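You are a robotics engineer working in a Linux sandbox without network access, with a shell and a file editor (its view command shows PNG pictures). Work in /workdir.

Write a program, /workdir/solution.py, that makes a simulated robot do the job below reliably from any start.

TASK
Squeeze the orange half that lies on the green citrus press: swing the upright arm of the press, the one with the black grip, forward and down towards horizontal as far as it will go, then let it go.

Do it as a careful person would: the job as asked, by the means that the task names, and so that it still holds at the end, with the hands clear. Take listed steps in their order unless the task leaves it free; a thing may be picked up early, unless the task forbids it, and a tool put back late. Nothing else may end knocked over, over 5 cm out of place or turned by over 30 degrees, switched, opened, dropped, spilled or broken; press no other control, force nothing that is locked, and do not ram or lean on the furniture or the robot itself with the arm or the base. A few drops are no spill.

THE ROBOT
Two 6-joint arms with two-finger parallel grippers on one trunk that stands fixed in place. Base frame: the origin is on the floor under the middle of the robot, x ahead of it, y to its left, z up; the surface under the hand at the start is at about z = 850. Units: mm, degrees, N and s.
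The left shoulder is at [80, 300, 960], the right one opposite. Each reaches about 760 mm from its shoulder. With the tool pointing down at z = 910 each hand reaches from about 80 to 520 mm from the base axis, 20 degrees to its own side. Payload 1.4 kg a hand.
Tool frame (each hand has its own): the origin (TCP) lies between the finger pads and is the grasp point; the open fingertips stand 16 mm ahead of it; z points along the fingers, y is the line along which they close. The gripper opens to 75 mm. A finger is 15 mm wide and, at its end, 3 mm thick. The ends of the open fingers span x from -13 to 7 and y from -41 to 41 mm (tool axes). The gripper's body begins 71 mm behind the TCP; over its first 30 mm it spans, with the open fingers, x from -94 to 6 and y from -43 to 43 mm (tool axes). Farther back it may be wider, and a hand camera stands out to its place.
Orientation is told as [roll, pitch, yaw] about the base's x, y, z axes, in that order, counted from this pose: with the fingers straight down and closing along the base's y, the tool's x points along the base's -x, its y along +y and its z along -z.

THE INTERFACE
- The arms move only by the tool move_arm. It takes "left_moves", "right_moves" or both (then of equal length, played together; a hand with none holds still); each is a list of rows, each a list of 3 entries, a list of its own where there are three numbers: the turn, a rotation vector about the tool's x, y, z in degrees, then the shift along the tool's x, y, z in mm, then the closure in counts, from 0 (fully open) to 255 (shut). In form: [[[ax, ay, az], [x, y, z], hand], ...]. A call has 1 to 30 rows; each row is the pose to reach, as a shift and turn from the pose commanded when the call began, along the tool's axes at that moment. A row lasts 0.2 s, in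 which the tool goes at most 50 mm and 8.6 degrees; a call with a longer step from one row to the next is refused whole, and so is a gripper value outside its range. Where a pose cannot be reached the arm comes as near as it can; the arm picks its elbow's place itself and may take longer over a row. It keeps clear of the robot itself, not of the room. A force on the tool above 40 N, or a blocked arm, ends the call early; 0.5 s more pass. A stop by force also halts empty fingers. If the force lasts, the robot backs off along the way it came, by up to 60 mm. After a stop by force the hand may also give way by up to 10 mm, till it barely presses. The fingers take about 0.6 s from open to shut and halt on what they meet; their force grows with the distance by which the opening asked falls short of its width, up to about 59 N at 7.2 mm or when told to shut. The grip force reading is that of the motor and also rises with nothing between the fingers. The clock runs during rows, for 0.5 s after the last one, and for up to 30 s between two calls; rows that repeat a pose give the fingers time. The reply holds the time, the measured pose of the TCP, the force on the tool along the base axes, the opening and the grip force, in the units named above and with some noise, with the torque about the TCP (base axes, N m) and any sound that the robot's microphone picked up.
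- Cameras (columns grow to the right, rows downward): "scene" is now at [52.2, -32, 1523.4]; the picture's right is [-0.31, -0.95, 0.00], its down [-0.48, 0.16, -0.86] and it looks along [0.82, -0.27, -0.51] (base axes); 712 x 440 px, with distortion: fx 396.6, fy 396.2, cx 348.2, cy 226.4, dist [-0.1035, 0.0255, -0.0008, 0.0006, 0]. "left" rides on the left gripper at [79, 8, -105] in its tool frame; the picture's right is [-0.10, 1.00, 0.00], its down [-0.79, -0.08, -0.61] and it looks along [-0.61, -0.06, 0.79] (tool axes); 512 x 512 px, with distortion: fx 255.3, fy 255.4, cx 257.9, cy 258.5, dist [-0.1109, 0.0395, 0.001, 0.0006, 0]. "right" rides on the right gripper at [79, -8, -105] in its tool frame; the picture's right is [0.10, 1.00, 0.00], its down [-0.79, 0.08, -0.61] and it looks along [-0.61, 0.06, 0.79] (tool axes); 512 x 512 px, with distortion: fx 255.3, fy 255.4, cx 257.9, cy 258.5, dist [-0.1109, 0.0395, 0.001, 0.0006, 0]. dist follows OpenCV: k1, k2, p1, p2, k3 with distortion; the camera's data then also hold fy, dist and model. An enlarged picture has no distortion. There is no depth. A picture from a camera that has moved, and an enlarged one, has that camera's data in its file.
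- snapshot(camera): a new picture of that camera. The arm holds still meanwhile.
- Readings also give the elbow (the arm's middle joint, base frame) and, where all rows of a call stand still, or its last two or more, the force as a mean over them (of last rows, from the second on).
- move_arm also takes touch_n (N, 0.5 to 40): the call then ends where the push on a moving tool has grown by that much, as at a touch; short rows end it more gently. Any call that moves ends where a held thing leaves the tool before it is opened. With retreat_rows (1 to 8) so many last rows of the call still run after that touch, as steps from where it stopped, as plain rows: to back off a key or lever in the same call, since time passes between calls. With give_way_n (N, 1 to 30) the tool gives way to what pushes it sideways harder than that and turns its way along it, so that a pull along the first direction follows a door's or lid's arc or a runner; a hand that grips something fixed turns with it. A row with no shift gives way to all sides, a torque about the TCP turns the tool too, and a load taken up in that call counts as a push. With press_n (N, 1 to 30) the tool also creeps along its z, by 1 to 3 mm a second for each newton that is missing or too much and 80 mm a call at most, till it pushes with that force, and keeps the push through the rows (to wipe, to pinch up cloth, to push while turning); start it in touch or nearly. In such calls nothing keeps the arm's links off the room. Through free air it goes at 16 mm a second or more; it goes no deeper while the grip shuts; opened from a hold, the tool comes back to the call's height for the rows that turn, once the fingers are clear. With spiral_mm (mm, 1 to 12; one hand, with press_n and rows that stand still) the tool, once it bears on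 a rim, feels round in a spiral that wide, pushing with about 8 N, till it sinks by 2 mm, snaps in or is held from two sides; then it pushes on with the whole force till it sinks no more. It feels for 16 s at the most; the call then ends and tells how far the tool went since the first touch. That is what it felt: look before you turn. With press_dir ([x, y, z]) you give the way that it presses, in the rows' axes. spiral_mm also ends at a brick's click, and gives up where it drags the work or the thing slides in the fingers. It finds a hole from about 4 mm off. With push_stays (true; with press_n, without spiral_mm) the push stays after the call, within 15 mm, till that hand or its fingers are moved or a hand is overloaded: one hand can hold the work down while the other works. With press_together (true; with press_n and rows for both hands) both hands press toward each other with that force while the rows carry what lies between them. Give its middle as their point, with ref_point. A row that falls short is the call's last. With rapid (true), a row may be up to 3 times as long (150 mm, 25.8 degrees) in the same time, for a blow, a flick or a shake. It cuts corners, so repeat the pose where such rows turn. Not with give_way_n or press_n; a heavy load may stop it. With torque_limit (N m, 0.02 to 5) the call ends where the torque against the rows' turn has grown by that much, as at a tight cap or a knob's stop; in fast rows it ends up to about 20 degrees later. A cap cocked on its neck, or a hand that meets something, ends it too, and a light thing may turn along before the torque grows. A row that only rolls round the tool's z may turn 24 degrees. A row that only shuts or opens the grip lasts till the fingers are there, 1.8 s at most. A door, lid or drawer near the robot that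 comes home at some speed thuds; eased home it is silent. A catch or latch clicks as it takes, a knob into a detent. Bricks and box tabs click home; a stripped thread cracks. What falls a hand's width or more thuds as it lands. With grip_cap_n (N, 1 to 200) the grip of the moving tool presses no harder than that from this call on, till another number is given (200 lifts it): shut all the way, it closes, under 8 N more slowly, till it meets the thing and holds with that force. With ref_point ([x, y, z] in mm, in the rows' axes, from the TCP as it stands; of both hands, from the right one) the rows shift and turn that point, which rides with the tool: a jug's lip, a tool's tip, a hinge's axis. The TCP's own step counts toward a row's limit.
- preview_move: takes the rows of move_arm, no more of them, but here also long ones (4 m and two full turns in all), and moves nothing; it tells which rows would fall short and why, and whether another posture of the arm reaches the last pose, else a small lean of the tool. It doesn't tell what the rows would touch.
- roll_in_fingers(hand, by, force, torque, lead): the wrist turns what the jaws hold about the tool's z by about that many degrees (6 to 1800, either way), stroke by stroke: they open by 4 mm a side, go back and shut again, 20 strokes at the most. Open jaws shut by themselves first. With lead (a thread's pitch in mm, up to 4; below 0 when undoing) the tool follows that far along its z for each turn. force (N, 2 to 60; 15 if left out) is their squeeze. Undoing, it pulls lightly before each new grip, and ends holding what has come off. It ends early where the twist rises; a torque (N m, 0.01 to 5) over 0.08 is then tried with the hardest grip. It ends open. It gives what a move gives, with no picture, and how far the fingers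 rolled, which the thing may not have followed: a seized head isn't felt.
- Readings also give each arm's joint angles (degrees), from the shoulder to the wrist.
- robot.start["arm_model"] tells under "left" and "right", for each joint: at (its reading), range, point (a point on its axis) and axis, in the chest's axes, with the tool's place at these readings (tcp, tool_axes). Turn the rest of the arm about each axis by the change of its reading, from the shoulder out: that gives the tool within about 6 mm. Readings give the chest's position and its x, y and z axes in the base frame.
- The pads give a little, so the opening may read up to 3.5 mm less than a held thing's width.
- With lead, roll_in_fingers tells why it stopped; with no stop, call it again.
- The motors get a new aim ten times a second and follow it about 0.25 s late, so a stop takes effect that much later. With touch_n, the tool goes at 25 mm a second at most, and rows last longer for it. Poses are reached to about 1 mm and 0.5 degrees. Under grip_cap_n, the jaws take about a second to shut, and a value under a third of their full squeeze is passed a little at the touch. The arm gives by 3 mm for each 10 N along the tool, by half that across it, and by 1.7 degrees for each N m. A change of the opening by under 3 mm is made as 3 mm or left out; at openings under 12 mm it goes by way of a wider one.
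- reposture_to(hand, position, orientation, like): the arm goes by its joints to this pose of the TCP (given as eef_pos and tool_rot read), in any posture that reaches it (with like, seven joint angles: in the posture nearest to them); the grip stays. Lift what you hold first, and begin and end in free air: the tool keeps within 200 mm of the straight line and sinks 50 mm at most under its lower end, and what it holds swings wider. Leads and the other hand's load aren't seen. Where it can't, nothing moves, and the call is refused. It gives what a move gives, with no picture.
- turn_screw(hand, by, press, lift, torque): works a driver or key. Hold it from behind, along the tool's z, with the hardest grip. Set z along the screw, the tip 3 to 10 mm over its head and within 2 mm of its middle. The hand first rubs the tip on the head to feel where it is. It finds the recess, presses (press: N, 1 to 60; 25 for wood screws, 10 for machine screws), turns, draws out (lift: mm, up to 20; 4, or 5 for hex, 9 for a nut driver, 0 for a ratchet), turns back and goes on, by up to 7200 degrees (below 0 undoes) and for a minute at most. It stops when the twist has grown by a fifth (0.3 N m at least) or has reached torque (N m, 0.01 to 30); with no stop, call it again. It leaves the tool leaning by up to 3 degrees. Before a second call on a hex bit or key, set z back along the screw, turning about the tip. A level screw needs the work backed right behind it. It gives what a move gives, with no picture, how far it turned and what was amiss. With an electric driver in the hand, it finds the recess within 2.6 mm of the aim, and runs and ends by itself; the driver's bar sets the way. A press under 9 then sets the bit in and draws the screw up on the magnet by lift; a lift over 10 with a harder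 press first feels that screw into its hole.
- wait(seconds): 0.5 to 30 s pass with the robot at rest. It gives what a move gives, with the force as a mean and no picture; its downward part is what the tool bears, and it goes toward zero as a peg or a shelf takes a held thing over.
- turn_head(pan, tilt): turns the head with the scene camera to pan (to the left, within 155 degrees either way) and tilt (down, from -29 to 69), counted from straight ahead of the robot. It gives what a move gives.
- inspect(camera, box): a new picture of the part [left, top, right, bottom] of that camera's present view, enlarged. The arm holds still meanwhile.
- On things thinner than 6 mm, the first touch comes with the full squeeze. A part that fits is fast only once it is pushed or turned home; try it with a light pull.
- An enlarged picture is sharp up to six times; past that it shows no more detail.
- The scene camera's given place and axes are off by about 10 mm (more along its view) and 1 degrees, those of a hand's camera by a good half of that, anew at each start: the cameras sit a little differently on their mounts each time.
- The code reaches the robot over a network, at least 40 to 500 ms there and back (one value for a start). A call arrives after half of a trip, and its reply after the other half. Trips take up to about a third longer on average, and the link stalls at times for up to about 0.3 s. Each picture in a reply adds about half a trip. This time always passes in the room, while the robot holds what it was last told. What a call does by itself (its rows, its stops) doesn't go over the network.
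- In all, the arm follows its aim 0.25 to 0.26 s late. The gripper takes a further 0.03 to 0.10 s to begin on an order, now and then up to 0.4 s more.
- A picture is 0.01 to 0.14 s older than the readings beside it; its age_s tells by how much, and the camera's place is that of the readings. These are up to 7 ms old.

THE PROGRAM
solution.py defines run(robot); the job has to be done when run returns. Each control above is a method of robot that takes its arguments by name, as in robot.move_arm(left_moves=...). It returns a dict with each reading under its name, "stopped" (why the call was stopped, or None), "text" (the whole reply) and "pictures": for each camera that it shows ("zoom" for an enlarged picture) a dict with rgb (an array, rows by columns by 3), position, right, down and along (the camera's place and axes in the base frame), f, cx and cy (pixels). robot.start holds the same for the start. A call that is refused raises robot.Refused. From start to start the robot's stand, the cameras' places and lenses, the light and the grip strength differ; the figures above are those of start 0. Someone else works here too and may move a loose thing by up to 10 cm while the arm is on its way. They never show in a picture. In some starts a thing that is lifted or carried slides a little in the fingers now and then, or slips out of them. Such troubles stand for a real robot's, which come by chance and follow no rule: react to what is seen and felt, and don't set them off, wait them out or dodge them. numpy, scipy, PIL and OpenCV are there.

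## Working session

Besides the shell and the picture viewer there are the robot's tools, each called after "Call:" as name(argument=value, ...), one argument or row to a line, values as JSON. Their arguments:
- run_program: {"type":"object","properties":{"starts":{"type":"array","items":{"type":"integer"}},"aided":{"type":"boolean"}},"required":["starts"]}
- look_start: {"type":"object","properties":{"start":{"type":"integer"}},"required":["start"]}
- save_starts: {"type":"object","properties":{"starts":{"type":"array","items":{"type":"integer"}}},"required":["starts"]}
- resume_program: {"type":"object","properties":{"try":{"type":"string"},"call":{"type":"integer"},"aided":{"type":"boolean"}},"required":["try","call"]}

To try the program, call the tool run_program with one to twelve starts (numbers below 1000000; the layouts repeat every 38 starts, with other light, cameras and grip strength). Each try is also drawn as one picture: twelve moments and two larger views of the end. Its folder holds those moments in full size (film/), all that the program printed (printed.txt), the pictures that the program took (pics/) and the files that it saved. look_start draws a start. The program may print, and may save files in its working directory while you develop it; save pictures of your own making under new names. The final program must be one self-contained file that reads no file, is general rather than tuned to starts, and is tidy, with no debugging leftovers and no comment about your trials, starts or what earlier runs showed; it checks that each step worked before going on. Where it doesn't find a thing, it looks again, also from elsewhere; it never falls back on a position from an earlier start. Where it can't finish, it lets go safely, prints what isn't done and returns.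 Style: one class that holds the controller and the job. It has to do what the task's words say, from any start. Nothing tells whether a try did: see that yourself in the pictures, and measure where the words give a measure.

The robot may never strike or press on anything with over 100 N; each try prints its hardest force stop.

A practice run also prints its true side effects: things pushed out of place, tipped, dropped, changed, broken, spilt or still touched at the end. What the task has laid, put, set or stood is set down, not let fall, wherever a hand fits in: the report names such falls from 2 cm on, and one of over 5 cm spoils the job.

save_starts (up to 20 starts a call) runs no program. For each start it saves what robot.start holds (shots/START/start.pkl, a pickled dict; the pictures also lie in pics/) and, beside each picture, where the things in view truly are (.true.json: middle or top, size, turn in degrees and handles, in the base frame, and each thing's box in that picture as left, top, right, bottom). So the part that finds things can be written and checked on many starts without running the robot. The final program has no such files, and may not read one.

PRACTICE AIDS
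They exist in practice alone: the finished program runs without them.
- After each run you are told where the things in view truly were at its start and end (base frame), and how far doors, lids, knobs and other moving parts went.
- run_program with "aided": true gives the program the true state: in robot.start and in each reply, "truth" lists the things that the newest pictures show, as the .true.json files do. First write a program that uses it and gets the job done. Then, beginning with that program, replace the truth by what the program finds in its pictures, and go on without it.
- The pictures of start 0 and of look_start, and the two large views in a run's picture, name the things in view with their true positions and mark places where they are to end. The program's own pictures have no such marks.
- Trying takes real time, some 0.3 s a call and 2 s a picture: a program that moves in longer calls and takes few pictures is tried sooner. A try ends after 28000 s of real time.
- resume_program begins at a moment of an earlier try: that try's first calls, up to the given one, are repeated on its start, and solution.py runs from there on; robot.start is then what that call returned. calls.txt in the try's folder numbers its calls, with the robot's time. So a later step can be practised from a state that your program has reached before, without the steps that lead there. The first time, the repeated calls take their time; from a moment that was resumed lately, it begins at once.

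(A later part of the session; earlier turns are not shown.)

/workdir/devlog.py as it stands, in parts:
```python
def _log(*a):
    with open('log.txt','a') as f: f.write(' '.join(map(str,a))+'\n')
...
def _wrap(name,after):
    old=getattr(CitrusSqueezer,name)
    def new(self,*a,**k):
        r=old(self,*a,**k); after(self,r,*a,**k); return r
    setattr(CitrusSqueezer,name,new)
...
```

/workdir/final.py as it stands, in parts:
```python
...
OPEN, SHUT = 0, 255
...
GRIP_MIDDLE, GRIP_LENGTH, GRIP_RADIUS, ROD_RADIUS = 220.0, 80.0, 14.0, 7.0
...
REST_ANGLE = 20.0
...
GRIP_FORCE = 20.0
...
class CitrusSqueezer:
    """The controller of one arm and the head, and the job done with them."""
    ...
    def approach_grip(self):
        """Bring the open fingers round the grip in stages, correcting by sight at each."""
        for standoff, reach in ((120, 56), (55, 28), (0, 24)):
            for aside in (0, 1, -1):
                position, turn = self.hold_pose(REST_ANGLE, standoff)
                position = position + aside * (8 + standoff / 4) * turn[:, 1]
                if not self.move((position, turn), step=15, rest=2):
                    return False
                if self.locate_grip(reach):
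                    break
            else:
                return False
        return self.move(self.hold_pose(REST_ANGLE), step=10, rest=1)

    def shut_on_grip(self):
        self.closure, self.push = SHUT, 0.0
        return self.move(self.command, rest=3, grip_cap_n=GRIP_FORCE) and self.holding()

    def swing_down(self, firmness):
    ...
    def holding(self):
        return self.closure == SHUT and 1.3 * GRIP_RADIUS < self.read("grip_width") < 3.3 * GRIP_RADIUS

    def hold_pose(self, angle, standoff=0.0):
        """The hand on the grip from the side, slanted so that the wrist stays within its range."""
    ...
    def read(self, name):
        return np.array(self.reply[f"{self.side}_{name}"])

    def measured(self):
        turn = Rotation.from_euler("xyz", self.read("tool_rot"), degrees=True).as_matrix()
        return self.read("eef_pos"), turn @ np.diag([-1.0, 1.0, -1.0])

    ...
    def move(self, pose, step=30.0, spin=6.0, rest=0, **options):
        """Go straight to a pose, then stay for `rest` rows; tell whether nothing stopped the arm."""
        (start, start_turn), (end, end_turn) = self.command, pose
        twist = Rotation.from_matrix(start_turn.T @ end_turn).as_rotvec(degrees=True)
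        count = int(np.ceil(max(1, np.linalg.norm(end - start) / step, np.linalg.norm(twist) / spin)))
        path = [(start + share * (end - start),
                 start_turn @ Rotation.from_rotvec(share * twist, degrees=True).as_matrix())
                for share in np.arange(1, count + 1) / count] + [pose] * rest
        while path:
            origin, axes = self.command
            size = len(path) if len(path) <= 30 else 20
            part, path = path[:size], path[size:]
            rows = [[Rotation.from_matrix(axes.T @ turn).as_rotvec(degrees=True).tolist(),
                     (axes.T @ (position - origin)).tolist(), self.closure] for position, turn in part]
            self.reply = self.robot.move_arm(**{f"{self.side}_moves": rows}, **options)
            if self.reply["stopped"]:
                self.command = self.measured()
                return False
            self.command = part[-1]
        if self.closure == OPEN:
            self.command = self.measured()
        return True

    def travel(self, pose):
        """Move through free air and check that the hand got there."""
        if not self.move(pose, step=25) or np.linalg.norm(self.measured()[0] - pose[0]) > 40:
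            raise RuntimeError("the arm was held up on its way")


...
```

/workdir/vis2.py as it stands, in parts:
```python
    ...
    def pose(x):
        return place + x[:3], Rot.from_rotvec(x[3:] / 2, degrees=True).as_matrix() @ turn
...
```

View /workdir/v.png

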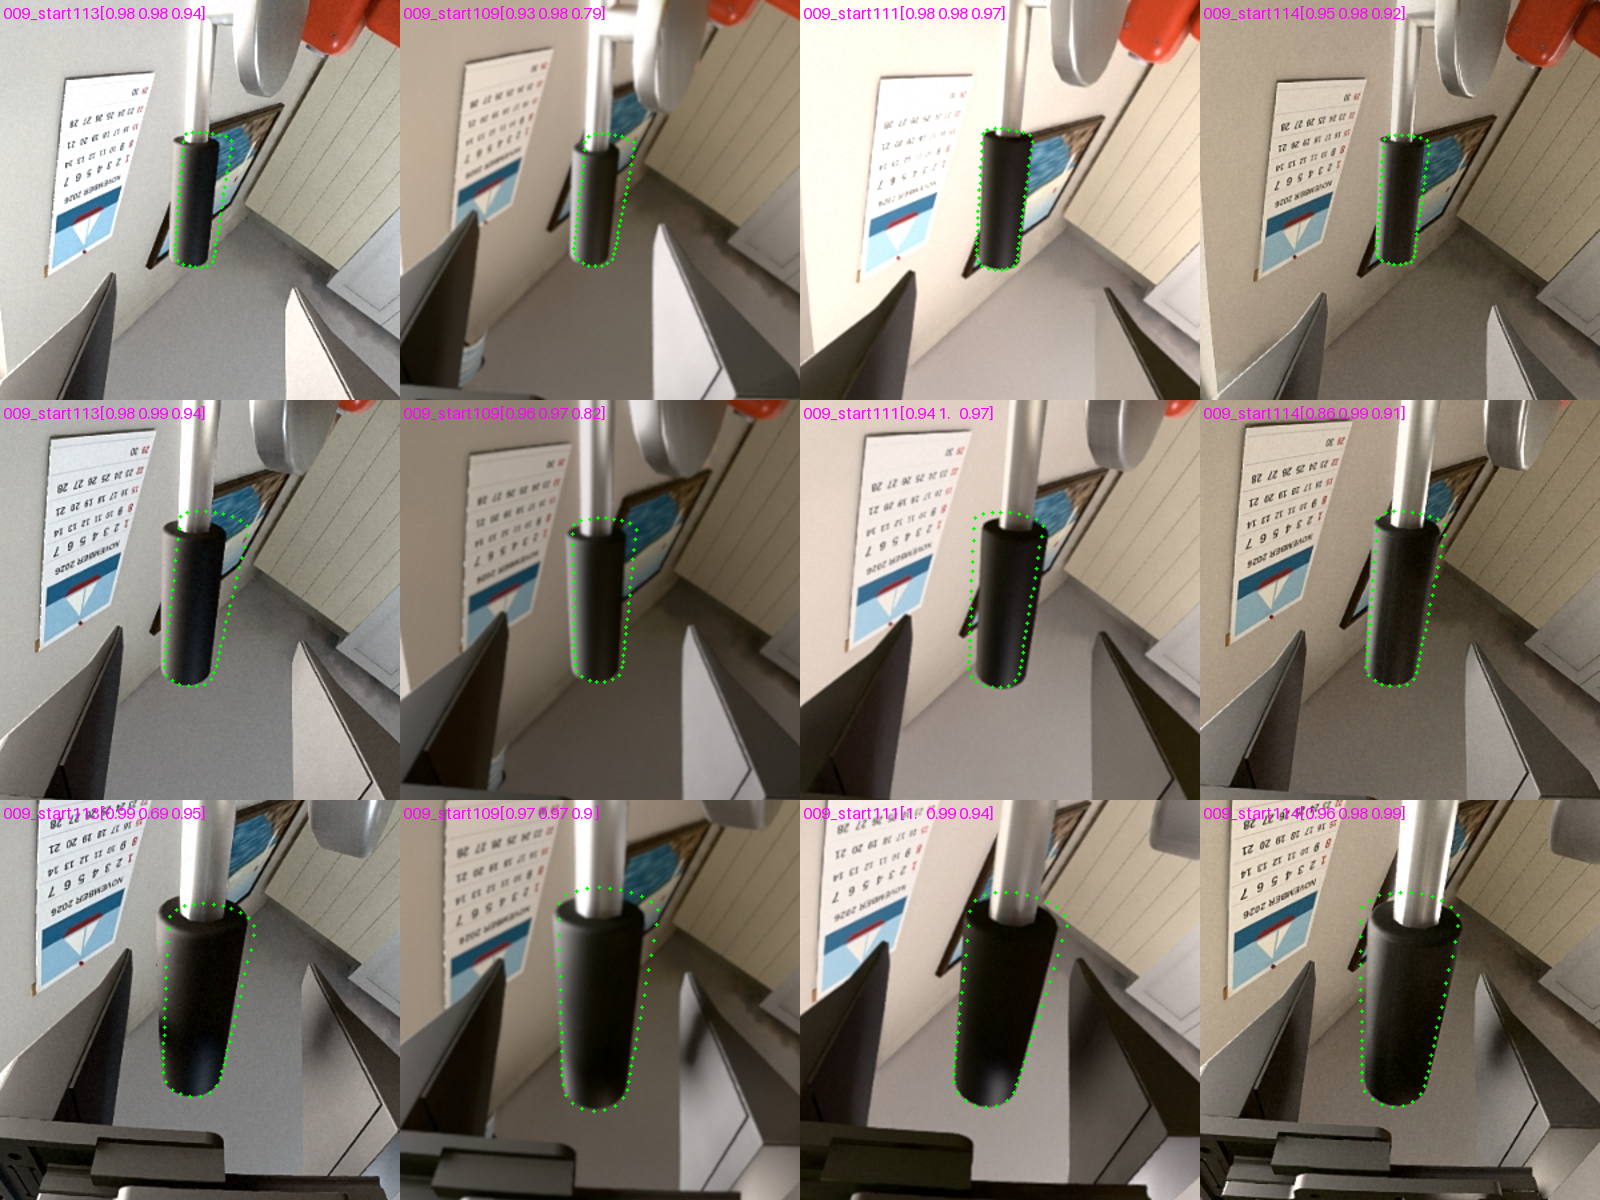

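```bash
cd /workdir && for s in 104 106 107 108 110 112 113; do sed -n '13,16p' runs/009_start$s/calls.txt | tr '\n' '|'; echo; done; grep -h "out of reach" runs/009*/log.txt | cut -c60-; for s in 106 107 113; do grep -B1 -A1 "out of reach" runs/009_start$s/log.txt | cut -c1-110; done
cat > devlog2.py <<'E'
def _mv2(s,r,pose,**k):
    p,R=s.measured()
    _log('   at',p.round(1),'err',(p-pose[0]).round(1),Rotation.from_matrix(R@pose[1].T).as_rotvec(degrees=True).round(1),s.read('joint angles'),s.read('force'),s.read('grip_width'),s.reply['time_s'])
_wrap('move',_mv2)
E
cat final.py devlog.py devlog2.py > solution.py
```

```text
13 24.5 s snapshot|14 25.9 s move_arm|15 30.6 s move_arm|16 33.2 s move_arm|
13 25.2 s snapshot|14 26.6 s move_arm|15 31.7 s move_arm|16 33.9 s move_arm|
13 23.5 s snapshot|14 24.8 s move_arm|15 29.6 s move_arm|16 31.7 s move_arm|
13 30.2 s snapshot|14 32.3 s move_arm|15 37.3 s move_arm|16 39.8 s move_arm|
13 23.6 s snapshot|14 24.9 s move_arm|15 28.6 s move_arm|16 30.6 s move_arm|
13 26.4 s snapshot|14 28.0 s move_arm|15 32.9 s move_arm|16 35.4 s move_arm|
13 24.8 s snapshot|14 26.4 s move_arm|15 31.3 s move_arm|16 33.2 s move_arm|
 the arm can: row 1 (row 1: the arm can't take that pose from this posture; short by 0.0 mm and 3.0 degrees)"]
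 the arm can: row 1 (row 1: the arm can't take that pose from this posture; short by 0.0 mm and 4.0 degrees)"]
 the arm can: row 1 (row 1: the arm is stretched; short by 0.0 mm and 4.0 degrees)']
swing True goal=20.0 a=20.6 push=4.1 Ft=0.9 Fu=0.6 Fy=-0.9 w=26.0 du=1 dy=4 lead=16
  move None ["right hand out of reach, approached as far as the arm can: row 1 (row 1: the arm can't take that
 fit press_edges [ 701.  -59. 1076.] [ 0.2 -0.   0.2] [0.75 0.84 0.98 0.97]
swing True goal=20.0 a=20.6 push=4.8 Ft=-1.8 Fu=-1.7 Fy=-0.7 w=24.8 du=-1 dy=5 lead=21
  move None ["right hand out of reach, approached as far as the arm can: row 1 (row 1: the arm can't take that
 fit press_edges [ 641.   -8. 1067.] [0.7 0.  0.5] [0.68 0.85 0.99 0.99]
swing True goal=20.0 a=20.1 push=4.9 Ft=-5.6 Fu=-3.2 Fy=-1.9 w=25.0 du=0 dy=3 lead=19
  move None ['right hand out of reach, approached as far as the arm can: row 1 (row 1: the arm is stretched; s
 fit press_edges [ 675.  -61. 1080.] [0.2 0.4 0.7] [0.64 0.79 0.89 0.94]
```

Call:
run_program(
  starts=[111],
)

```text
start 111: the program ran to its end; ended at 76 s after 38 calls; force stops 0; side effects: none; picture: runs/010_start111/film.png
truly, at the start (base frame, mm): citrus press lever middle [616.0, -65.0, 1215.0], turned to -0.0 degrees (shut 0.0, open 71.0); orange half middle [450.0, -270.0, 868.0], turned 180.0 degrees; orange half middle [430.0, -380.0, 868.0], turned 180.0 degrees; lettuce leaf middle [450.0, -500.0, 867.0], turned 180.0 degrees; soda carafe middle [570.0, 440.0, 960.0], turned -180.0 degrees; filter carafe middle [608.0, 220.0, 915.0], turned 180.0 degrees; spinner basket middle [630.0, -370.0, 900.0], turned to 0.0 degrees (shut 0.0, open 360.0); salad spinner middle [641.0, -370.0, 917.0], turned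 -90.0 degrees; top sideboard drawer middle [536.0, -300.0, 667.0], slid to 0.0 (shut 0.0, open 368.0); spinner lid middle [627.0, -370.0, 989.0], turned to -0.0 degrees (shut 0.0, open 100.0); water filter funnel middle [630.0, 220.0, 1015.0], turned 180.0 degrees; salad spinner crank middle [630.0, -407.0, 1016.0], turned to 0.0 degrees (shut 0.0, open 360.0); juice glass middle [563.0, -65.0, 908.0], turned -180.0 degrees; lettuce leaf middle [450.0, -590.0, 867.0], turned -180.0 degrees; orange half middle [563.0, -65.0, 1018.0], turned -180.0 degrees; citrus press middle [593.0, -65.0, 957.0], turned -90.0 degrees
truly, at the end (base frame, mm): citrus press lever middle [616.0, -65.0, 1215.0], turned to -0.0 degrees (shut 0.0, open 71.0); soda carafe middle [570.0, 440.0, 960.0], turned -180.0 degrees; filter carafe middle [608.0, 220.0, 915.0], turned 180.0 degrees; orange half middle [563.0, -65.0, 1018.0], turned -180.0 degrees; water filter funnel middle [630.0, 220.0, 1015.0], turned 180.0 degrees; spinner lid middle [627.0, -370.0, 989.0], turned to -0.0 degrees (shut 0.0, open 100.0); salad spinner crank middle [630.0, -407.0, 1016.0], turned to 0.0 degrees (shut 0.0, open 360.0); toy lobster buoy middle [828.0, -198.0, 1092.0], turned -83.0 degrees; soda maker head middle [577.0, 440.0, 1135.0], slid to 0.4 (shut 0.0, open 50.0); soda maker middle [620.0, 440.0, 1030.0], turned -90.0 degrees; toy lobster buoy middle [826.0, -70.0, 1092.0], turned -104.0 degrees; juice glass middle [563.0, -65.0, 908.0], turned -180.0 degrees; pine cone middle [827.0, -338.0, 1062.0], turned -90.0 degrees; citrus press middle [593.0, -65.0, 957.0], turned -90.0 degrees; salad spinner middle [641.0, -370.0, 917.0], turned -90.0 degrees; spinner basket middle [630.0, -370.0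, 900.0], turned to 0.0 degrees (shut 0.0, open 360.0)
truly, parts that move: citrus press lever turns from 0 (shut) to 71 (open) degrees: -0 at the start, -0 to 69.7 on the way, -0 at the end; spinner basket turns from 0 (shut) to 360 (open) degrees: 0 at the start, 0 to 0 on the way, 0 at the end; top sideboard drawer slides from 0 (shut) to 368 (open) mm: 0 at the start, 0 to 0 on the way, 0 at the end; spinner lid turns from 0 (shut) to 100 (open) degrees: -0 at the start, -0 to -0 on the way, -0 at the end; salad spinner crank turns from 0 (shut) to 360 (open) degrees: 0 at the start, 0 to 0 on the way, 0 at the end; soda maker head slides from 0 (shut) to 50 (open) mm: 0.4 at the start, 0.4 to 0.4 on the way, 0.4 at the end; left sideboard door turns from 0 (shut) to 108 (open) degrees: 0 at the start, 0 to 0 on the way, 0 at the end
Done: the lever was swung down to its stop and let go; juice is in the glass.
```

```bash
cd /workdir && grep -v " fit" runs/010_start111/log.txt | cut -c1-190 | sed -n '1,19p;38,60p'
```

```text
   at [ 302.5 -300.6  984.2] err [ 2.5  1.  -1.2] [0. 0. 0.] [  0.1   2.8   0.  100.7  76.2  90.4  -0.1] [ 0.8 -0.7 -0.7] 74.9 5.5
   at [ 347.4 -302.9 1171.1] err [-2.6 -1.3  1.1] [-0.3  0.3 -0. ] [ -0.7 -30.1   0.  100.7  48.5  89.5  -0.6] [0.6 0.  0.6] 74.9 8.5
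   at [ 527.1 -208.8 1251.6] err [-0.3 -2.3  0.4] [ 0.5  0.  -0.8] [ -8.    9.3   0.   96.  -48.6  24.4  13.5] [-5.9  1.4 -2.5] 74.9 14.0
   at [ 550.6 -154.9 1265.5] err [-4.3 -0.1  1.2] [-0.4 -0.5  0.9] [ -0.2  13.7   0.   85.3 -35.2  29.5   4.9] [-4.4 -0.1 -2.3] 74.9 18.3
grip True [ 682.  -65. 1074.] in tool [ 11.  -6. 107.]
   at [ 585.8 -102.7 1273.2] err [-0.7  0.5  2.7] [ 0.1 -0.   0.4] [  6.8  22.4   0.   71.  -25.3  36.6   0.2] [-6.  -1.8 -3.9] 74.9 20.9
grip True [ 681.  -67. 1072.] in tool [ 4.  1. 42.]
   at [ 611.5  -58.5 1281.4] err [ 1.5 -1.   0.4] [ 0.3 -0.1 -0.1] [ 11.9  31.6   0.   54.9 -16.1  41.9  -2.7] [-5.2 -2.1 -3.5] 74.9 23.2
grip True [ 679.  -67. 1071.] in tool [  1.   3. -11.]
   at [ 612.6  -57.  1276.6] err [ 3.8  1.  -3. ] [-0.2  0.3 -0.4] [ 12.2  31.5   0.   55.4 -15.5  42.2  -3.5] [4.5 0.8 2.4] 74.9 24.7
   at [ 611.7  -55.6 1276.1] err [-0.9  1.4 -0.5] [-0.5 -0.7  0.5] [ 12.2  31.6   0.   55.4 -15.5  41.7  -4.2] [-2.7 -1.1 -2.7] 26.5 29.5
shut True 26.5 19.59148998644848
   at [ 585.2  -57.5 1265.2] err [10.3 -0.1  1.2] [ 1.4  0.5 -2.5] [ 13.1  22.7   0.   72.2 -24.2  42.2 -11.1] [8.7 2.5 2.3] 26.5 31.6
swing True goal=29.6 a=27.2 push=2.5 Ft=9.5 Fu=-1.2 Fy=3.6 w=26.5 du=-4 dy=0 lead=10
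   at [ 558.6  -55.7 1248.7] err [13.7 -5.  12. ] [ 1.5 -2.  -3.8] [ 13.7  16.8   0.   83.2 -27.8  39.5 -19.5] [9.9 3.  2.7] 26.5 33.6
swing True goal=37.2 a=35.4 push=4.1 Ft=10.6 Fu=-2.7 Fy=3.5 w=26.5 du=-4 dy=1 lead=19
   at [ 534.   -55.4 1227.2] err [15.2 -7.9 23.9] [ 2.1 -4.9 -5. ] [ 14.7  11.    0.   94.6 -31.3  38.7 -29.4] [9.  2.4 4.6] 26.5 35.7
swing True goal=45.4 a=44.0 push=5.2 Ft=11.0 Fu=-3.6 Fy=3.1 w=26.5 du=-5 dy=1 lead=29
   at [ 512.4  -55.  1201.4] err [15.7 -8.3 35.8] [ 2.2 -7.6 -5. ] [ 15.9   6.3   0.  104.8 -33.9  38.7 -40.6] [8.2 2.3 5. ] 26.5 37.9
   at [ 474.   -58.6 1067.7] err [ 29.3   6.8 134.7] [  9.4 -22.8  -2.7] [ 19.2   9.6   0.  136.1 -60.7  42.9 -86.1] [ 2.3  1.7 21.2] 27.7 54.3
swing True goal=94.8 a=91.0 push=15.1 Ft=21.3 Fu=-3.1 Fy=2.1 w=27.7 du=-11 dy=-3 lead=138
   at [ 474.5  -56.4 1111.1] err [23.6 -3.9 83. ] [  3.4 -20.1  -4.4] [ 18.2   2.5   0.  127.5 -42.6  39.  -75.3] [5.8 2.4 6.6] 26.9 57.3
swing True goal=78.0 a=79.1 push=9.6 Ft=8.2 Fu=-4.9 Fy=2.1 w=26.9 du=-8 dy=-1 lead=86
   at [ 485.8  -55.4 1153.5] err [ 21.2 -10.   69.8] [  2.7 -17.9  -6.2] [ 17.1   2.4   0.  118.4 -37.9  37.6 -59.1] [4.4 0.1 6.1] 26.9 59.6
swing True goal=66.1 a=67.4 push=9.0 Ft=7.1 Fu=-1.7 Fy=0.8 w=26.9 du=-7 dy=0 lead=74
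   at [ 505.1  -55.  1192.9] err [ 18.  -14.1  54.6] [  2.1 -14.9  -6.8] [ 16.    5.2   0.  107.2 -33.6  37.8 -43.9] [ 5.2 -0.1  4.2] 26.9 61.9
swing True goal=54.4 a=55.8 push=8.2 Ft=6.3 Fu=-1.5 Fy=0.1 w=26.9 du=-5 dy=1 lead=59
   at [ 533.5  -54.4 1228.5] err [ 17.6 -15.4  37. ] [  1.9 -10.4  -7.8] [ 14.6  11.3   0.   93.3 -30.   37.8 -28.6] [ 3.2 -0.5  1.5] 26.5 64.4
swing True goal=42.8 a=43.8 push=7.4 Ft=2.2 Fu=0.0 Fy=-0.1 w=26.5 du=-4 dy=2 lead=44
   at [ 568.6  -54.4 1257.1] err [ 17.  -15.5  18.9] [ 0.9 -6.7 -6.7] [ 13.1  20.2   0.   76.2 -24.3  38.2 -15.2] [ 0.7 -1.  -1.2] 26.5 66.7
swing True goal=30.8 a=31.9 push=6.3 Ft=-1.6 Fu=-0.7 Fy=-1.3 w=26.5 du=-3 dy=3 lead=30
   at [ 604.6  -54.4 1275.7] err [ 15.4 -13.4   3.2] [-0.  -3.4 -5.5] [ 12.4  29.9   0.   57.7 -16.   41.   -5.2] [-1.2 -1.1 -3. ] 26.5 69.0
swing True goal=20.0 a=21.4 push=4.7 Ft=-3.0 Fu=-2.4 Fy=-1.5 w=26.5 du=-2 dy=3 lead=21
   at [ 610.7  -55.5 1276.8] err [-5.5  2.6 -5.1] [-2.1 -0.9  1.5] [ 11.9  33.1   0.   50.6 -10.   39.7  -5. ] [-12.   -3.2  -6.7] 26.5 70.9
   at [ 613.9  -57.1 1284.8] err [-2.3  1.   2.9] [-0.3 -0.5  0.1] [ 12.   33.5   0.   49.5 -10.8  41.6  -2.9] [2.1 0.  2.8] 74.9 73.5
   at [ 537.3 -208.5 1241.5] err [ 6.9  3.8 -6.6] [ 0.5  0.9 -0.4] [ -7.8  11.3   0.   94.  -45.4  24.   12.5] [5.7 0.7 1.1] 74.9 75.8
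juice True 75.8
```

```bash
cd /workdir && python3 - <<'E'
s=open('final.py').read()
s=s.replace('''            self.command = part[-1]
        if self.closure == OPEN:
            self.command = self.measured()
        return True
''','''            fell_short = self.closure == OPEN and "short by" in self.reply["text"]
            self.command = self.measured() if fell_short else part[-1]
        return True

    def reached(self, pose, tolerance):
        return np.linalg.norm(self.measured()[0] - pose[0]) < tolerance
''')
s=s.replace('''        if not self.move(pose, step=25) or np.linalg.norm(self.measured()[0] - pose[0]) > 40:''','''        if not (self.move(pose, step=25) and self.reached(pose, 40)):''')
s=s.replace('''        return self.move(self.hold_pose(REST_ANGLE), step=10, rest=1)
''','''        hold = self.hold_pose(REST_ANGLE)
        return self.move(hold, step=10, rest=2) and self.reached(hold, 15)
''')
open('final.py','w').write(s)
E
cat > faults.py <<'E'
_S={'n':0}
def _mode(s):
    y=[t for t in s.robot.start['truth'] if t['name']=='citrus press lever'][0]['pivot']
    return {(630,-65):'block',(680,35):'lose',(630,-15):'moved',(680,-65):'miss'}[(round(y[0]),round(y[1]))]
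_sd=CitrusSqueezer.swing_down
CitrusSqueezer.swing_down=lambda s,f:_sd(s,40 if _mode(s)=='block' else f)
_st=CitrusSqueezer.swing_to
def _st2(s,goal):
    if _mode(s)=='lose' and goal>70 and not _S['n']:
        _S['n']=1; s.closure=OPEN; s.move(s.command,rest=3); s.closure=SHUT; s.move(s.command,rest=3)
    return _st(s,goal)
CitrusSqueezer.swing_to=_st2
_ap=CitrusSqueezer.approach_grip
def _ap2(s):
    if _mode(s)=='moved' and not _S['n']:
        _S['n']=1; s.hinge=s.hinge+[-90,40,0]
    r=_ap(s)
    if _mode(s)=='miss' and not _S['n']:
        _S['n']=1; s.move(s.hold_pose(20,50))
    return r
CitrusSqueezer.approach_grip=_ap2
E
cat final.py devlog.py faults.py > solution.py
```

```text
(no output)
```

Call:
run_program(
  starts=[8,9,2,11],
  aided=true,
)

```text
start 8: the program ran to its end; ended at 89 s after 42 calls; force stops 0; side effects: none; picture: runs/011_start8/film.png
truly, at the start (base frame, mm): citrus press lever middle [566.0, -65.0, 1215.0], turned to -0.0 degrees (shut 0.0, open 71.0); orange half middle [400.0, -270.0, 868.0], turned 180.0 degrees; orange half middle [380.0, -380.0, 868.0], turned 180.0 degrees; lettuce leaf middle [400.0, -500.0, 867.0], turned 180.0 degrees; soda carafe middle [520.0, 440.0, 960.0], turned -180.0 degrees; filter carafe middle [558.0, 220.0, 915.0], turned 180.0 degrees; top sideboard drawer middle [486.0, -300.0, 667.0], slid to 0.0 (shut 0.0, open 368.0); spinner basket middle [580.0, -370.0, 900.0], turned to 0.0 degrees (shut 0.0, open 360.0); salad spinner middle [591.0, -370.0, 917.0], turned -90.0 degrees; spinner lid middle [577.0, -370.0, 989.0], turned to -0.0 degrees (shut 0.0, open 100.0); water filter funnel middle [580.0, 220.0, 1015.0], turned 180.0 degrees; juice glass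 middle [513.0, -65.0, 908.0], turned -180.0 degrees; salad spinner crank middle [580.0, -407.0, 1016.0], turned to 0.0 degrees (shut 0.0, open 360.0); orange half middle [513.0, -65.0, 1018.0], turned -180.0 degrees; citrus press middle [543.0, -65.0, 957.0], turned -90.0 degrees; soda maker head middle [527.0, 440.0, 1135.0], slid to 0.4 (shut 0.0, open 50.0)
truly, at the end (base frame, mm): citrus press lever middle [566.0, -63.0, 1215.0], turned to -0.0 degrees (shut 0.0, open 71.0); soda carafe middle [520.0, 440.0, 960.0], turned -180.0 degrees; orange half middle [513.0, -62.0, 1018.0], turned 179.0 degrees; filter carafe middle [558.0, 220.0, 915.0], turned 180.0 degrees; water filter funnel middle [580.0, 220.0, 1015.0], turned 180.0 degrees; spinner lid middle [577.0, -370.0, 989.0], turned to -0.0 degrees (shut 0.0, open 100.0); salad spinner crank middle [580.0, -407.0, 1016.0], turned to 0.0 degrees (shut 0.0, open 360.0); toy lobster buoy middle [778.0, -198.0, 1092.0], turned -83.0 degrees; toy lobster buoy middle [776.0, -70.0, 1092.0], turned -104.0 degrees; soda maker head middle [527.0, 440.0, 1135.0], slid to 0.4 (shut 0.0, open 50.0); juice glass middle [513.0, -62.0, 908.0], turned 179.0 degrees; citrus press middle [543.0, -62.0, 957.0], turned -91.0 degrees; soda maker middle [570.0, 440.0, 1030.0], turned -90.0 degrees; pine cone middle [777.0, -338.0, 1062.0], turned -90.0 degrees; salad spinner middle [591.0, -370.0, 917.0], turned -90.0 degrees; orange half middle [400.0, -270.0, 868.0], turned 180.0 degrees
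truly, parts that move: citrus press lever turns from 0 (shut) to 71 (open) degrees: -0 at the start, -0 to 69.8 on the way, -0 at the end; top sideboard drawer slides from 0 (shut) to 368 (open) mm: 0 at the start, 0 to 0 on the way, 0 at the end; spinner basket turns from 0 (shut) to 360 (open) degrees: 0 at the start, 0 to 0 on the way, 0 at the end; spinner lid turns from 0 (shut) to 100 (open) degrees: -0 at the start, -0 to -0 on the way, -0 at the end; salad spinner crank turns from 0 (shut) to 360 (open) degrees: 0 at the start, 0 to 0 on the way, 0 at the end; soda maker head slides from 0 (shut) to 50 (open) mm: 0.4 at the start, 0.4 to 0.4 on the way, 0.4 at the end; left sideboard door turns from 0 (shut) to 108 (open) degrees: 0 at the start, 0 to 0 on the way, 0 at the end
Done: the lever was swung down to its stop and let go; juice is in the glass.

start 9: the program ran to its end; ended at 94 s after 43 calls; force stops 0; side effects: none; picture: runs/011_start9/film.png
truly, at the start (base frame, mm): citrus press lever middle [616.0, 35.0, 1215.0], turned to -0.0 degrees (shut 0.0, open 71.0); orange half middle [430.0, -280.0, 868.0], turned 180.0 degrees; lettuce leaf middle [450.0, -400.0, 867.0], turned 180.0 degrees; orange half middle [450.0, -170.0, 868.0], turned 180.0 degrees; filter carafe middle [608.0, 320.0, 915.0], turned 180.0 degrees; lettuce leaf middle [450.0, -490.0, 867.0], turned -180.0 degrees; water filter funnel middle [630.0, 320.0, 1015.0], turned 180.0 degrees; soda carafe middle [570.0, 540.0, 960.0], turned -180.0 degrees; juice glass middle [563.0, 35.0, 908.0], turned -180.0 degrees; spinner basket middle [630.0, -270.0, 900.0], turned to 0.0 degrees (shut 0.0, open 360.0); top sideboard drawer middle [536.0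, -200.0, 667.0], slid to 0.0 (shut 0.0, open 368.0); salad spinner middle [641.0, -270.0, 917.0], turned -90.0 degrees; orange half middle [563.0, 35.0, 1018.0], turned -180.0 degrees; spinner lid middle [627.0, -270.0, 989.0], turned to -0.0 degrees (shut 0.0, open 100.0); citrus press middle [593.0, 35.0, 957.0], turned -90.0 degrees; salad spinner crank middle [630.0, -307.0, 1016.0], turned to 0.0 degrees (shut 0.0, open 360.0)
truly, at the end (base frame, mm): citrus press lever middle [616.0, 35.0, 1215.0], turned to -0.0 degrees (shut 0.0, open 71.0); orange half middle [430.0, -280.0, 868.0], turned 180.0 degrees; lettuce leaf middle [450.0, -400.0, 867.0], turned 180.0 degrees; orange half middle [450.0, -170.0, 868.0], turned 180.0 degrees; lettuce leaf middle [450.0, -490.0, 867.0], turned -180.0 degrees; orange half middle [563.0, 35.0, 1018.0], turned -180.0 degrees; water filter funnel middle [630.0, 320.0, 1015.0], turned 180.0 degrees; spinner basket middle [630.0, -270.0, 900.0], turned to 0.0 degrees (shut 0.0, open 360.0); top sideboard drawer middle [536.0, -200.0, 667.0], slid to 0.0 (shut 0.0, open 368.0); salad spinner middle [641.0, -270.0, 917.0], turned -90.0 degrees; spinner lid middle [627.0, -270.0, 989.0], turned to -0.0 degrees (shut 0.0, open 100.0); salad spinner crank middle [630.0, -307.0, 1016.0], turned to 0.0 degrees (shut 0.0, open 360.0); toy lobster buoy middle [826.0, 30.0, 1092.0], turned -104.0 degrees; juice glass middle [563.0, 35.0, 908.0], turned -180.0 degrees; citrus press middle [593.0, 35.0, 957.0], turned -90.0 degrees; filter carafe middle [608.0, 320.0, 915.0], turned 180.0 degrees
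truly, parts that move: citrus press lever turns from 0 (shut) to 71 (open) degrees: -0 at the start, -0 to 69.6 on the way, -0 at the end; spinner basket turns from 0 (shut) to 360 (open) degrees: 0 at the start, 0 to 0 on the way, 0 at the end; top sideboard drawer slides from 0 (shut) to 368 (open) mm: 0 at the start, 0 to 0 on the way, 0 at the end; spinner lid turns from 0 (shut) to 100 (open) degrees: -0 at the start, -0 to -0 on the way, -0 at the end; salad spinner crank turns from 0 (shut) to 360 (open) degrees: 0 at the start, 0 to 0 on the way, 0 at the end; soda maker head slides from 0 (shut) to 50 (open) mm: 0.4 at the start, 0.4 to 0.4 on the way, 0.4 at the end; slow cooker heat dial turns from 210 (shut) to 0 (open) degrees: 210 at the start, 210 to 210 on the way, 210 at the end; soda maker gas button slides from 0 (shut) to 3 (open) mm: -0 at the start, -0 to -0 on the way, -0 at the end
Done: the lever was swung down to its stop and let go; juice is in the glass.

start 2: the program ran to its end; ended at 82 s after 38 calls; force stops 0; side effects: none; picture: runs/011_start2/film.png
truly, at the start (base frame, mm): citrus press lever middle [566.0, -15.0, 1215.0], turned to -0.0 degrees (shut 0.0, open 71.0); orange half middle [380.0, -330.0, 868.0], turned 180.0 degrees; orange half middle [400.0, -220.0, 868.0], turned 180.0 degrees; lettuce leaf middle [400.0, -450.0, 867.0], turned 180.0 degrees; lettuce leaf middle [400.0, -540.0, 867.0], turned -180.0 degrees; filter carafe middle [558.0, 270.0, 915.0], turned 180.0 degrees; spinner basket middle [580.0, -320.0, 900.0], turned to 0.0 degrees (shut 0.0, open 360.0); salad spinner middle [591.0, -320.0, 917.0], turned -90.0 degrees; top sideboard drawer middle [486.0, -250.0,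 667.0], slid to 0.0 (shut 0.0, open 368.0); spinner lid middle [577.0, -320.0, 989.0], turned to -0.0 degrees (shut 0.0, open 100.0); soda carafe middle [520.0, 490.0, 960.0], turned -180.0 degrees; water filter funnel middle [580.0, 270.0, 1015.0], turned 180.0 degrees; salad spinner crank middle [580.0, -357.0, 1016.0], turned to 0.0 degrees (shut 0.0, open 360.0); juice glass middle [513.0, -15.0, 908.0], turned -180.0 degrees; orange half middle [513.0, -15.0, 1018.0], turned -180.0 degrees; citrus press middle [543.0, -15.0, 957.0], turned -90.0 degrees
truly, at the end (base frame, mm): citrus press lever middle [566.0, -15.0, 1215.0], turned to -0.0 degrees (shut 0.0, open 71.0); filter carafe middle [558.0, 270.0, 915.0], turned 180.0 degrees; orange half middle [513.0, -15.0, 1018.0], turned 180.0 degrees; soda carafe middle [520.0, 490.0, 960.0], turned -180.0 degrees; water filter funnel middle [580.0, 270.0, 1015.0], turned 180.0 degrees; spinner lid middle [577.0, -320.0, 989.0], turned to -0.0 degrees (shut 0.0, open 100.0); salad spinner crank middle [580.0, -357.0, 1016.0], turned to 0.0 degrees (shut 0.0, open 360.0); toy lobster buoy middle [778.0, -148.0, 1092.0], turned -83.0 degrees; toy lobster buoy middle [776.0, -20.0, 1092.0], turned -104.0 degrees; pine cone middle [777.0, -288.0, 1062.0], turned -90.0 degrees; juice glass middle [513.0, -15.0, 908.0], turned 180.0 degrees; citrus press middle [543.0, -15.0, 957.0], turned -90.0 degrees; soda maker head middle [527.0, 490.0, 1135.0], slid to 0.4 (shut 0.0, open 50.0); salad spinner middle [591.0, -320.0, 917.0], turned -90.0 degrees; spinner basket middle [580.0, -320.0, 900.0], turned to 0.0 degrees (shut 0.0, open 360.0); soda maker middle [570.0, 490.0, 1030.0], turned -90.0 degrees
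truly, parts that move: citrus press lever turns from 0 (shut) to 71 (open) degrees: -0 at the start, -0 to 69.6 on the way, -0 at the end; spinner basket turns from 0 (shut) to 360 (open) degrees: 0 at the start, 0 to 0 on the way, 0 at the end; top sideboard drawer slides from 0 (shut) to 368 (open) mm: 0 at the start, 0 to 0 on the way, 0 at the end; spinner lid turns from 0 (shut) to 100 (open) degrees: -0 at the start, -0 to -0 on the way, -0 at the end; salad spinner crank turns from 0 (shut) to 360 (open) degrees: 0 at the start, 0 to 0 on the way, 0 at the end; soda maker head slides from 0 (shut) to 50 (open) mm: 0.4 at the start, 0.4 to 0.4 on the way, 0.4 at the end; left sideboard door turns from 0 (shut) to 108 (open) degrees: 0 at the start, 0 to 0 on the way, 0 at the end
Done: the lever was swung down to its stop and let go; juice is in the glass.

start 11: the program ran to its end; ended at 100 s after 54 calls; force stops 0; side effects: none; picture: runs/011_start11/film.png
truly, at the start (base frame, mm): citrus press lever middle [616.0, -65.0, 1215.0], turned to -0.0 degrees (shut 0.0, open 71.0); orange half middle [450.0, -270.0, 868.0], turned 180.0 degrees; orange half middle [430.0, -380.0, 868.0], turned 180.0 degrees; lettuce leaf middle [450.0, -500.0, 867.0], turned 180.0 degrees; soda carafe middle [570.0, 440.0, 960.0], turned -180.0 degrees; filter carafe middle [608.0, 220.0, 915.0], turned 180.0 degrees; spinner basket middle [630.0, -370.0, 900.0], turned to 0.0 degrees (shut 0.0, open 360.0); salad spinner middle [641.0, -370.0, 917.0], turned -90.0 degrees; top sideboard drawer middle [536.0, -300.0, 667.0], slid to 0.0 (shut 0.0, open 368.0); spinner lid middle [627.0, -370.0, 989.0], turned to -0.0 degrees (shut 0.0,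 open 100.0); water filter funnel middle [630.0, 220.0, 1015.0], turned 180.0 degrees; salad spinner crank middle [630.0, -407.0, 1016.0], turned to 0.0 degrees (shut 0.0, open 360.0); juice glass middle [563.0, -65.0, 908.0], turned -180.0 degrees; orange half middle [563.0, -65.0, 1018.0], turned -180.0 degrees; citrus press middle [593.0, -65.0, 957.0], turned -90.0 degrees; soda maker head middle [577.0, 440.0, 1135.0], slid to 0.4 (shut 0.0, open 50.0)
truly, at the end (base frame, mm): citrus press lever middle [616.0, -65.0, 1215.0], turned to -0.0 degrees (shut 0.0, open 71.0); soda carafe middle [570.0, 440.0, 960.0], turned -180.0 degrees; filter carafe middle [608.0, 220.0, 915.0], turned 180.0 degrees; water filter funnel middle [630.0, 220.0, 1015.0], turned 180.0 degrees; orange half middle [563.0, -65.0, 1018.0], turned -180.0 degrees; spinner lid middle [627.0, -370.0, 989.0], turned to -0.0 degrees (shut 0.0, open 100.0); salad spinner crank middle [630.0, -407.0, 1016.0], turned to 0.0 degrees (shut 0.0, open 360.0); soda maker head middle [577.0, 440.0, 1135.0], slid to 0.4 (shut 0.0, open 50.0); soda maker middle [620.0, 440.0, 1030.0], turned -90.0 degrees; toy lobster buoy middle [828.0, -198.0, 1092.0], turned -83.0 degrees; toy lobster buoy middle [826.0, -70.0, 1092.0], turned -104.0 degrees; pine cone middle [827.0, -338.0, 1062.0], turned -90.0 degrees; juice glass middle [563.0, -65.0, 908.0], turned -180.0 degrees; citrus press middle [593.0, -65.0, 957.0], turned -90.0 degrees; salad spinner middle [641.0, -370.0, 917.0], turned -90.0 degrees; spinner basket middle [630.0, -370.0, 900.0], turned to 0.0 degrees (shut 0.0, open 360.0)
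truly, parts that move: citrus press lever turns from 0 (shut) to 71 (open) degrees: -0 at the start, -0 to 69.7 on the way, -0 at the end; spinner basket turns from 0 (shut) to 360 (open) degrees: 0 at the start, 0 to 0 on the way, 0 at the end; top sideboard drawer slides from 0 (shut) to 368 (open) mm: 0 at the start, 0 to 0 on the way, 0 at the end; spinner lid turns from 0 (shut) to 100 (open) degrees: -0 at the start, -0 to -0 on the way, -0 at the end; salad spinner crank turns from 0 (shut) to 360 (open) degrees: 0 at the start, 0 to 0 on the way, 0 at the end; soda maker head slides from 0 (shut) to 50 (open) mm: 0.4 at the start, 0.4 to 0.4 on the way, 0.4 at the end; left sideboard door turns from 0 (shut) to 108 (open) degrees: 0 at the start, 0 to 0 on the way, 0 at the end
Attempt 1 failed: the fingers missed the black grip.
Done: the lever was swung down to its stop and let go; juice is in the glass.
```

```bash
cd /workdir && echo == 8; grep -v " fit" runs/011_start8/log.txt | cut -c1-130 | sed -n '13,40p'; echo == 9; grep -v " fit" runs/011_start9/log.txt | cut -c1-130 | sed -n '7,16p'; echo == 2; cut -c1-130 runs/011_start2/log.txt | sed -n '3,12p'; echo == 11; grep -v " fit" runs/011_start11/log.txt | cut -c1-130 | sed -n '3,11p'
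```

```text
== 8
swing True goal=88.4 a=89.7 push=7.6 Ft=11.0 Fu=6.0 Fy=-9.9 w=28.3 du=6 dy=-4 lead=70
  move None ['heard: thud']
swing True goal=94.7 a=92.0 push=8.7 Ft=13.4 Fu=5.6 Fy=-9.4 w=32.2 du=3 dy=-3 lead=79
swing True goal=97.0 a=92.4 push=10.8 Ft=15.8 Fu=3.7 Fy=-7.0 w=35.3 du=1 dy=-3 lead=95
swing True goal=97.4 a=93.5 push=12.5 Ft=16.3 Fu=3.8 Fy=-6.6 w=35.5 du=1 dy=-3 lead=110
swing True goal=98.5 a=93.7 push=14.6 Ft=19.4 Fu=5.2 Fy=-5.5 w=37.2 du=-1 dy=-3 lead=127
swing True goal=98.7 a=94.1 push=16.7 Ft=22.7 Fu=6.3 Fy=-5.6 w=37.4 du=-1 dy=-4 lead=144
swing True goal=99.1 a=94.5 push=18.7 Ft=22.3 Fu=6.9 Fy=-6.9 w=38.6 du=-2 dy=-3 lead=161
swing True goal=99.5 a=94.8 push=20.8 Ft=25.7 Fu=7.0 Fy=-6.3 w=38.6 du=-2 dy=-5 lead=178
swing True goal=99.8 a=95.0 push=23.0 Ft=28.8 Fu=9.1 Fy=-6.9 w=39.1 du=-3 dy=-5 lead=196
  move stopped in row 4 (right hand): the arm was blocked; the commanded pose is now the measured one []
swing False goal=100.0 a=90.3 push=0.0 Ft=30.0 Fu=9.5 Fy=-6.7 w=40.8 du=-2 dy=-5 lead=0
swing True goal=77.3 a=71.3 push=2.6 Ft=4.6 Fu=2.3 Fy=-4.4 w=41.0 du=0 dy=-3 lead=24
swing True goal=58.3 a=56.2 push=3.7 Ft=4.2 Fu=3.5 Fy=-2.2 w=35.3 du=1 dy=1 lead=28
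swing True goal=43.2 a=43.2 push=3.7 Ft=2.2 Fu=4.1 Fy=-4.1 w=31.4 du=1 dy=5 lead=22
swing True goal=30.2 a=31.7 push=2.2 Ft=-1.5 Fu=3.3 Fy=-3.7 w=29.0 du=2 dy=8 lead=11
swing True goal=20.0 a=21.6 push=0.4 Ft=-3.3 Fu=2.1 Fy=-3.0 w=28.1 du=2 dy=10 lead=5
juice True 88.5
== 9
swing True goal=46.7 a=45.5 push=3.9 Ft=8.7 Fu=0.2 Fy=1.0 w=28.6 du=4 dy=3 lead=29
swing True goal=55.5 a=54.7 push=4.4 Ft=8.0 Fu=0.1 Fy=1.4 w=28.3 du=5 dy=2 lead=37
swing True goal=64.7 a=64.1 push=4.6 Ft=7.4 Fu=-0.4 Fy=1.9 w=28.3 du=5 dy=1 lead=43
swing True goal=74.1 a=70.3 push=6.2 Ft=7.6 Fu=2.4 Fy=2.8 w=33.1 du=7 dy=5 lead=61
swing True goal=80.3 a=77.4 push=7.4 Ft=8.1 Fu=5.8 Fy=6.2 w=32.4 du=7 dy=4 lead=73
swing True goal=82.4 a=80.9 push=8.0 Ft=8.7 Fu=6.4 Fy=6.7 w=31.4 du=7 dy=4 lead=79
swing True goal=85.9 a=86.6 push=7.7 Ft=9.3 Fu=7.0 Fy=7.7 w=29.0 du=8 dy=3 lead=76
  move None ['heard: thud']
swing True goal=91.6 a=92.4 push=7.4 Ft=10.5 Fu=4.8 Fy=6.8 w=28.1 du=8 dy=2 lead=72
swing True goal=97.4 a=92.8 push=9.2 Ft=13.8 Fu=5.2 Fy=6.6 w=32.6 du=5 dy=2 lead=88
== 2
 fit press_edges [ 635.  -16. 1078.] [ 0.2  0.3 -0. ] [0.64 0.84 0.89 0.97]
 fit grip_edges [ 534.  -11. 1302.] [0.6 0.6 0.2] [0.99 0.99 0.99]
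grip True [ 609.  -11. 1096.] in tool [  7. -73. 111.]
 fit grip_edges [ 538.  -19. 1295.] [-0.6 -0.4 -0.4] [0.96 0.97 0.9 ]
grip True [ 613.  -19. 1088.] in tool [12. -6. 37.]
 fit grip_edges [ 538.  -18. 1293.] [-0.3  0.1 -0.1] [0.96 0.95 0.96]
grip True [ 614.  -18. 1087.] in tool [ 6.  1. -7.]
shut True 26.8 19.376821029663564
swing True goal=29.4 a=26.2 push=3.1 Ft=10.3 Fu=1.3 Fy=4.0 w=26.8 du=5 dy=-4 lead=14
swing True goal=36.2 a=33.8 push=5.1 Ft=11.1 Fu=0.1 Fy=1.7 w=27.2 du=5 dy=-4 lead=29
== 11
grip True [ 674.  -50. 1103.] in tool [ 7. -1. -9.]
shut False 0.0 26.69930492815713
grip True [ 671.  -51. 1099.] in tool [-26.  10. 131.]
grip True [ 671.  -51. 1100.] in tool [ 3.  1. 48.]
grip True [ 670.  -52. 1096.] in tool [  9.   3. -12.]
shut True 25.4 19.322745518869674
swing True goal=29.3 a=26.1 push=3.4 Ft=12.4 Fu=-1.1 Fy=4.7 w=25.2 du=-5 dy=-2 lead=14
swing True goal=36.1 a=33.9 push=5.5 Ft=12.8 Fu=-2.0 Fy=4.0 w=25.2 du=-5 dy=-0 lead=25
swing True goal=43.9 a=41.8 push=7.1 Ft=12.3 Fu=-3.0 Fy=2.8 w=25.2 du=-6 dy=-0 lead=39
```

```bash
cd /workdir && python3 - <<'E'
s=open('final.py').read()
s=s.replace('''        return self.move(self.command, rest=3, grip_cap_n=GRIP_FORCE) and self.holding()
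''','''        shut = self.move(self.command, rest=3, grip_cap_n=GRIP_FORCE)
        return shut and abs(self.read("grip_width") - 2 * GRIP_RADIUS) < 10
''')
s=s.replace('''1.3 * GRIP_RADIUS < self.read("grip_width") < 3.3 * GRIP_RADIUS''','''self.read("grip_width") > GRIP_RADIUS''')
open('final.py','w').write(s)
E
cat > faults.py <<'E'
_S={'n':0}
_st=CitrusSqueezer.swing_to
def _st2(s,goal):
    if goal>(80 if s.side=='right' else 60) and not _S['n']:
        _S['n']=1; keep=s.command; s.closure=OPEN; p,R=s.command; s.move((p-70*s.measured()[1][:,2],R),rest=3); s.closure=SHUT; s.move(s.command,rest=3); s.move(keep)
    return _st(s,goal)
CitrusSqueezer.swing_to=_st2
E
cat final.py devlog.py faults.py > solution.py
```

```text
(no output)
```

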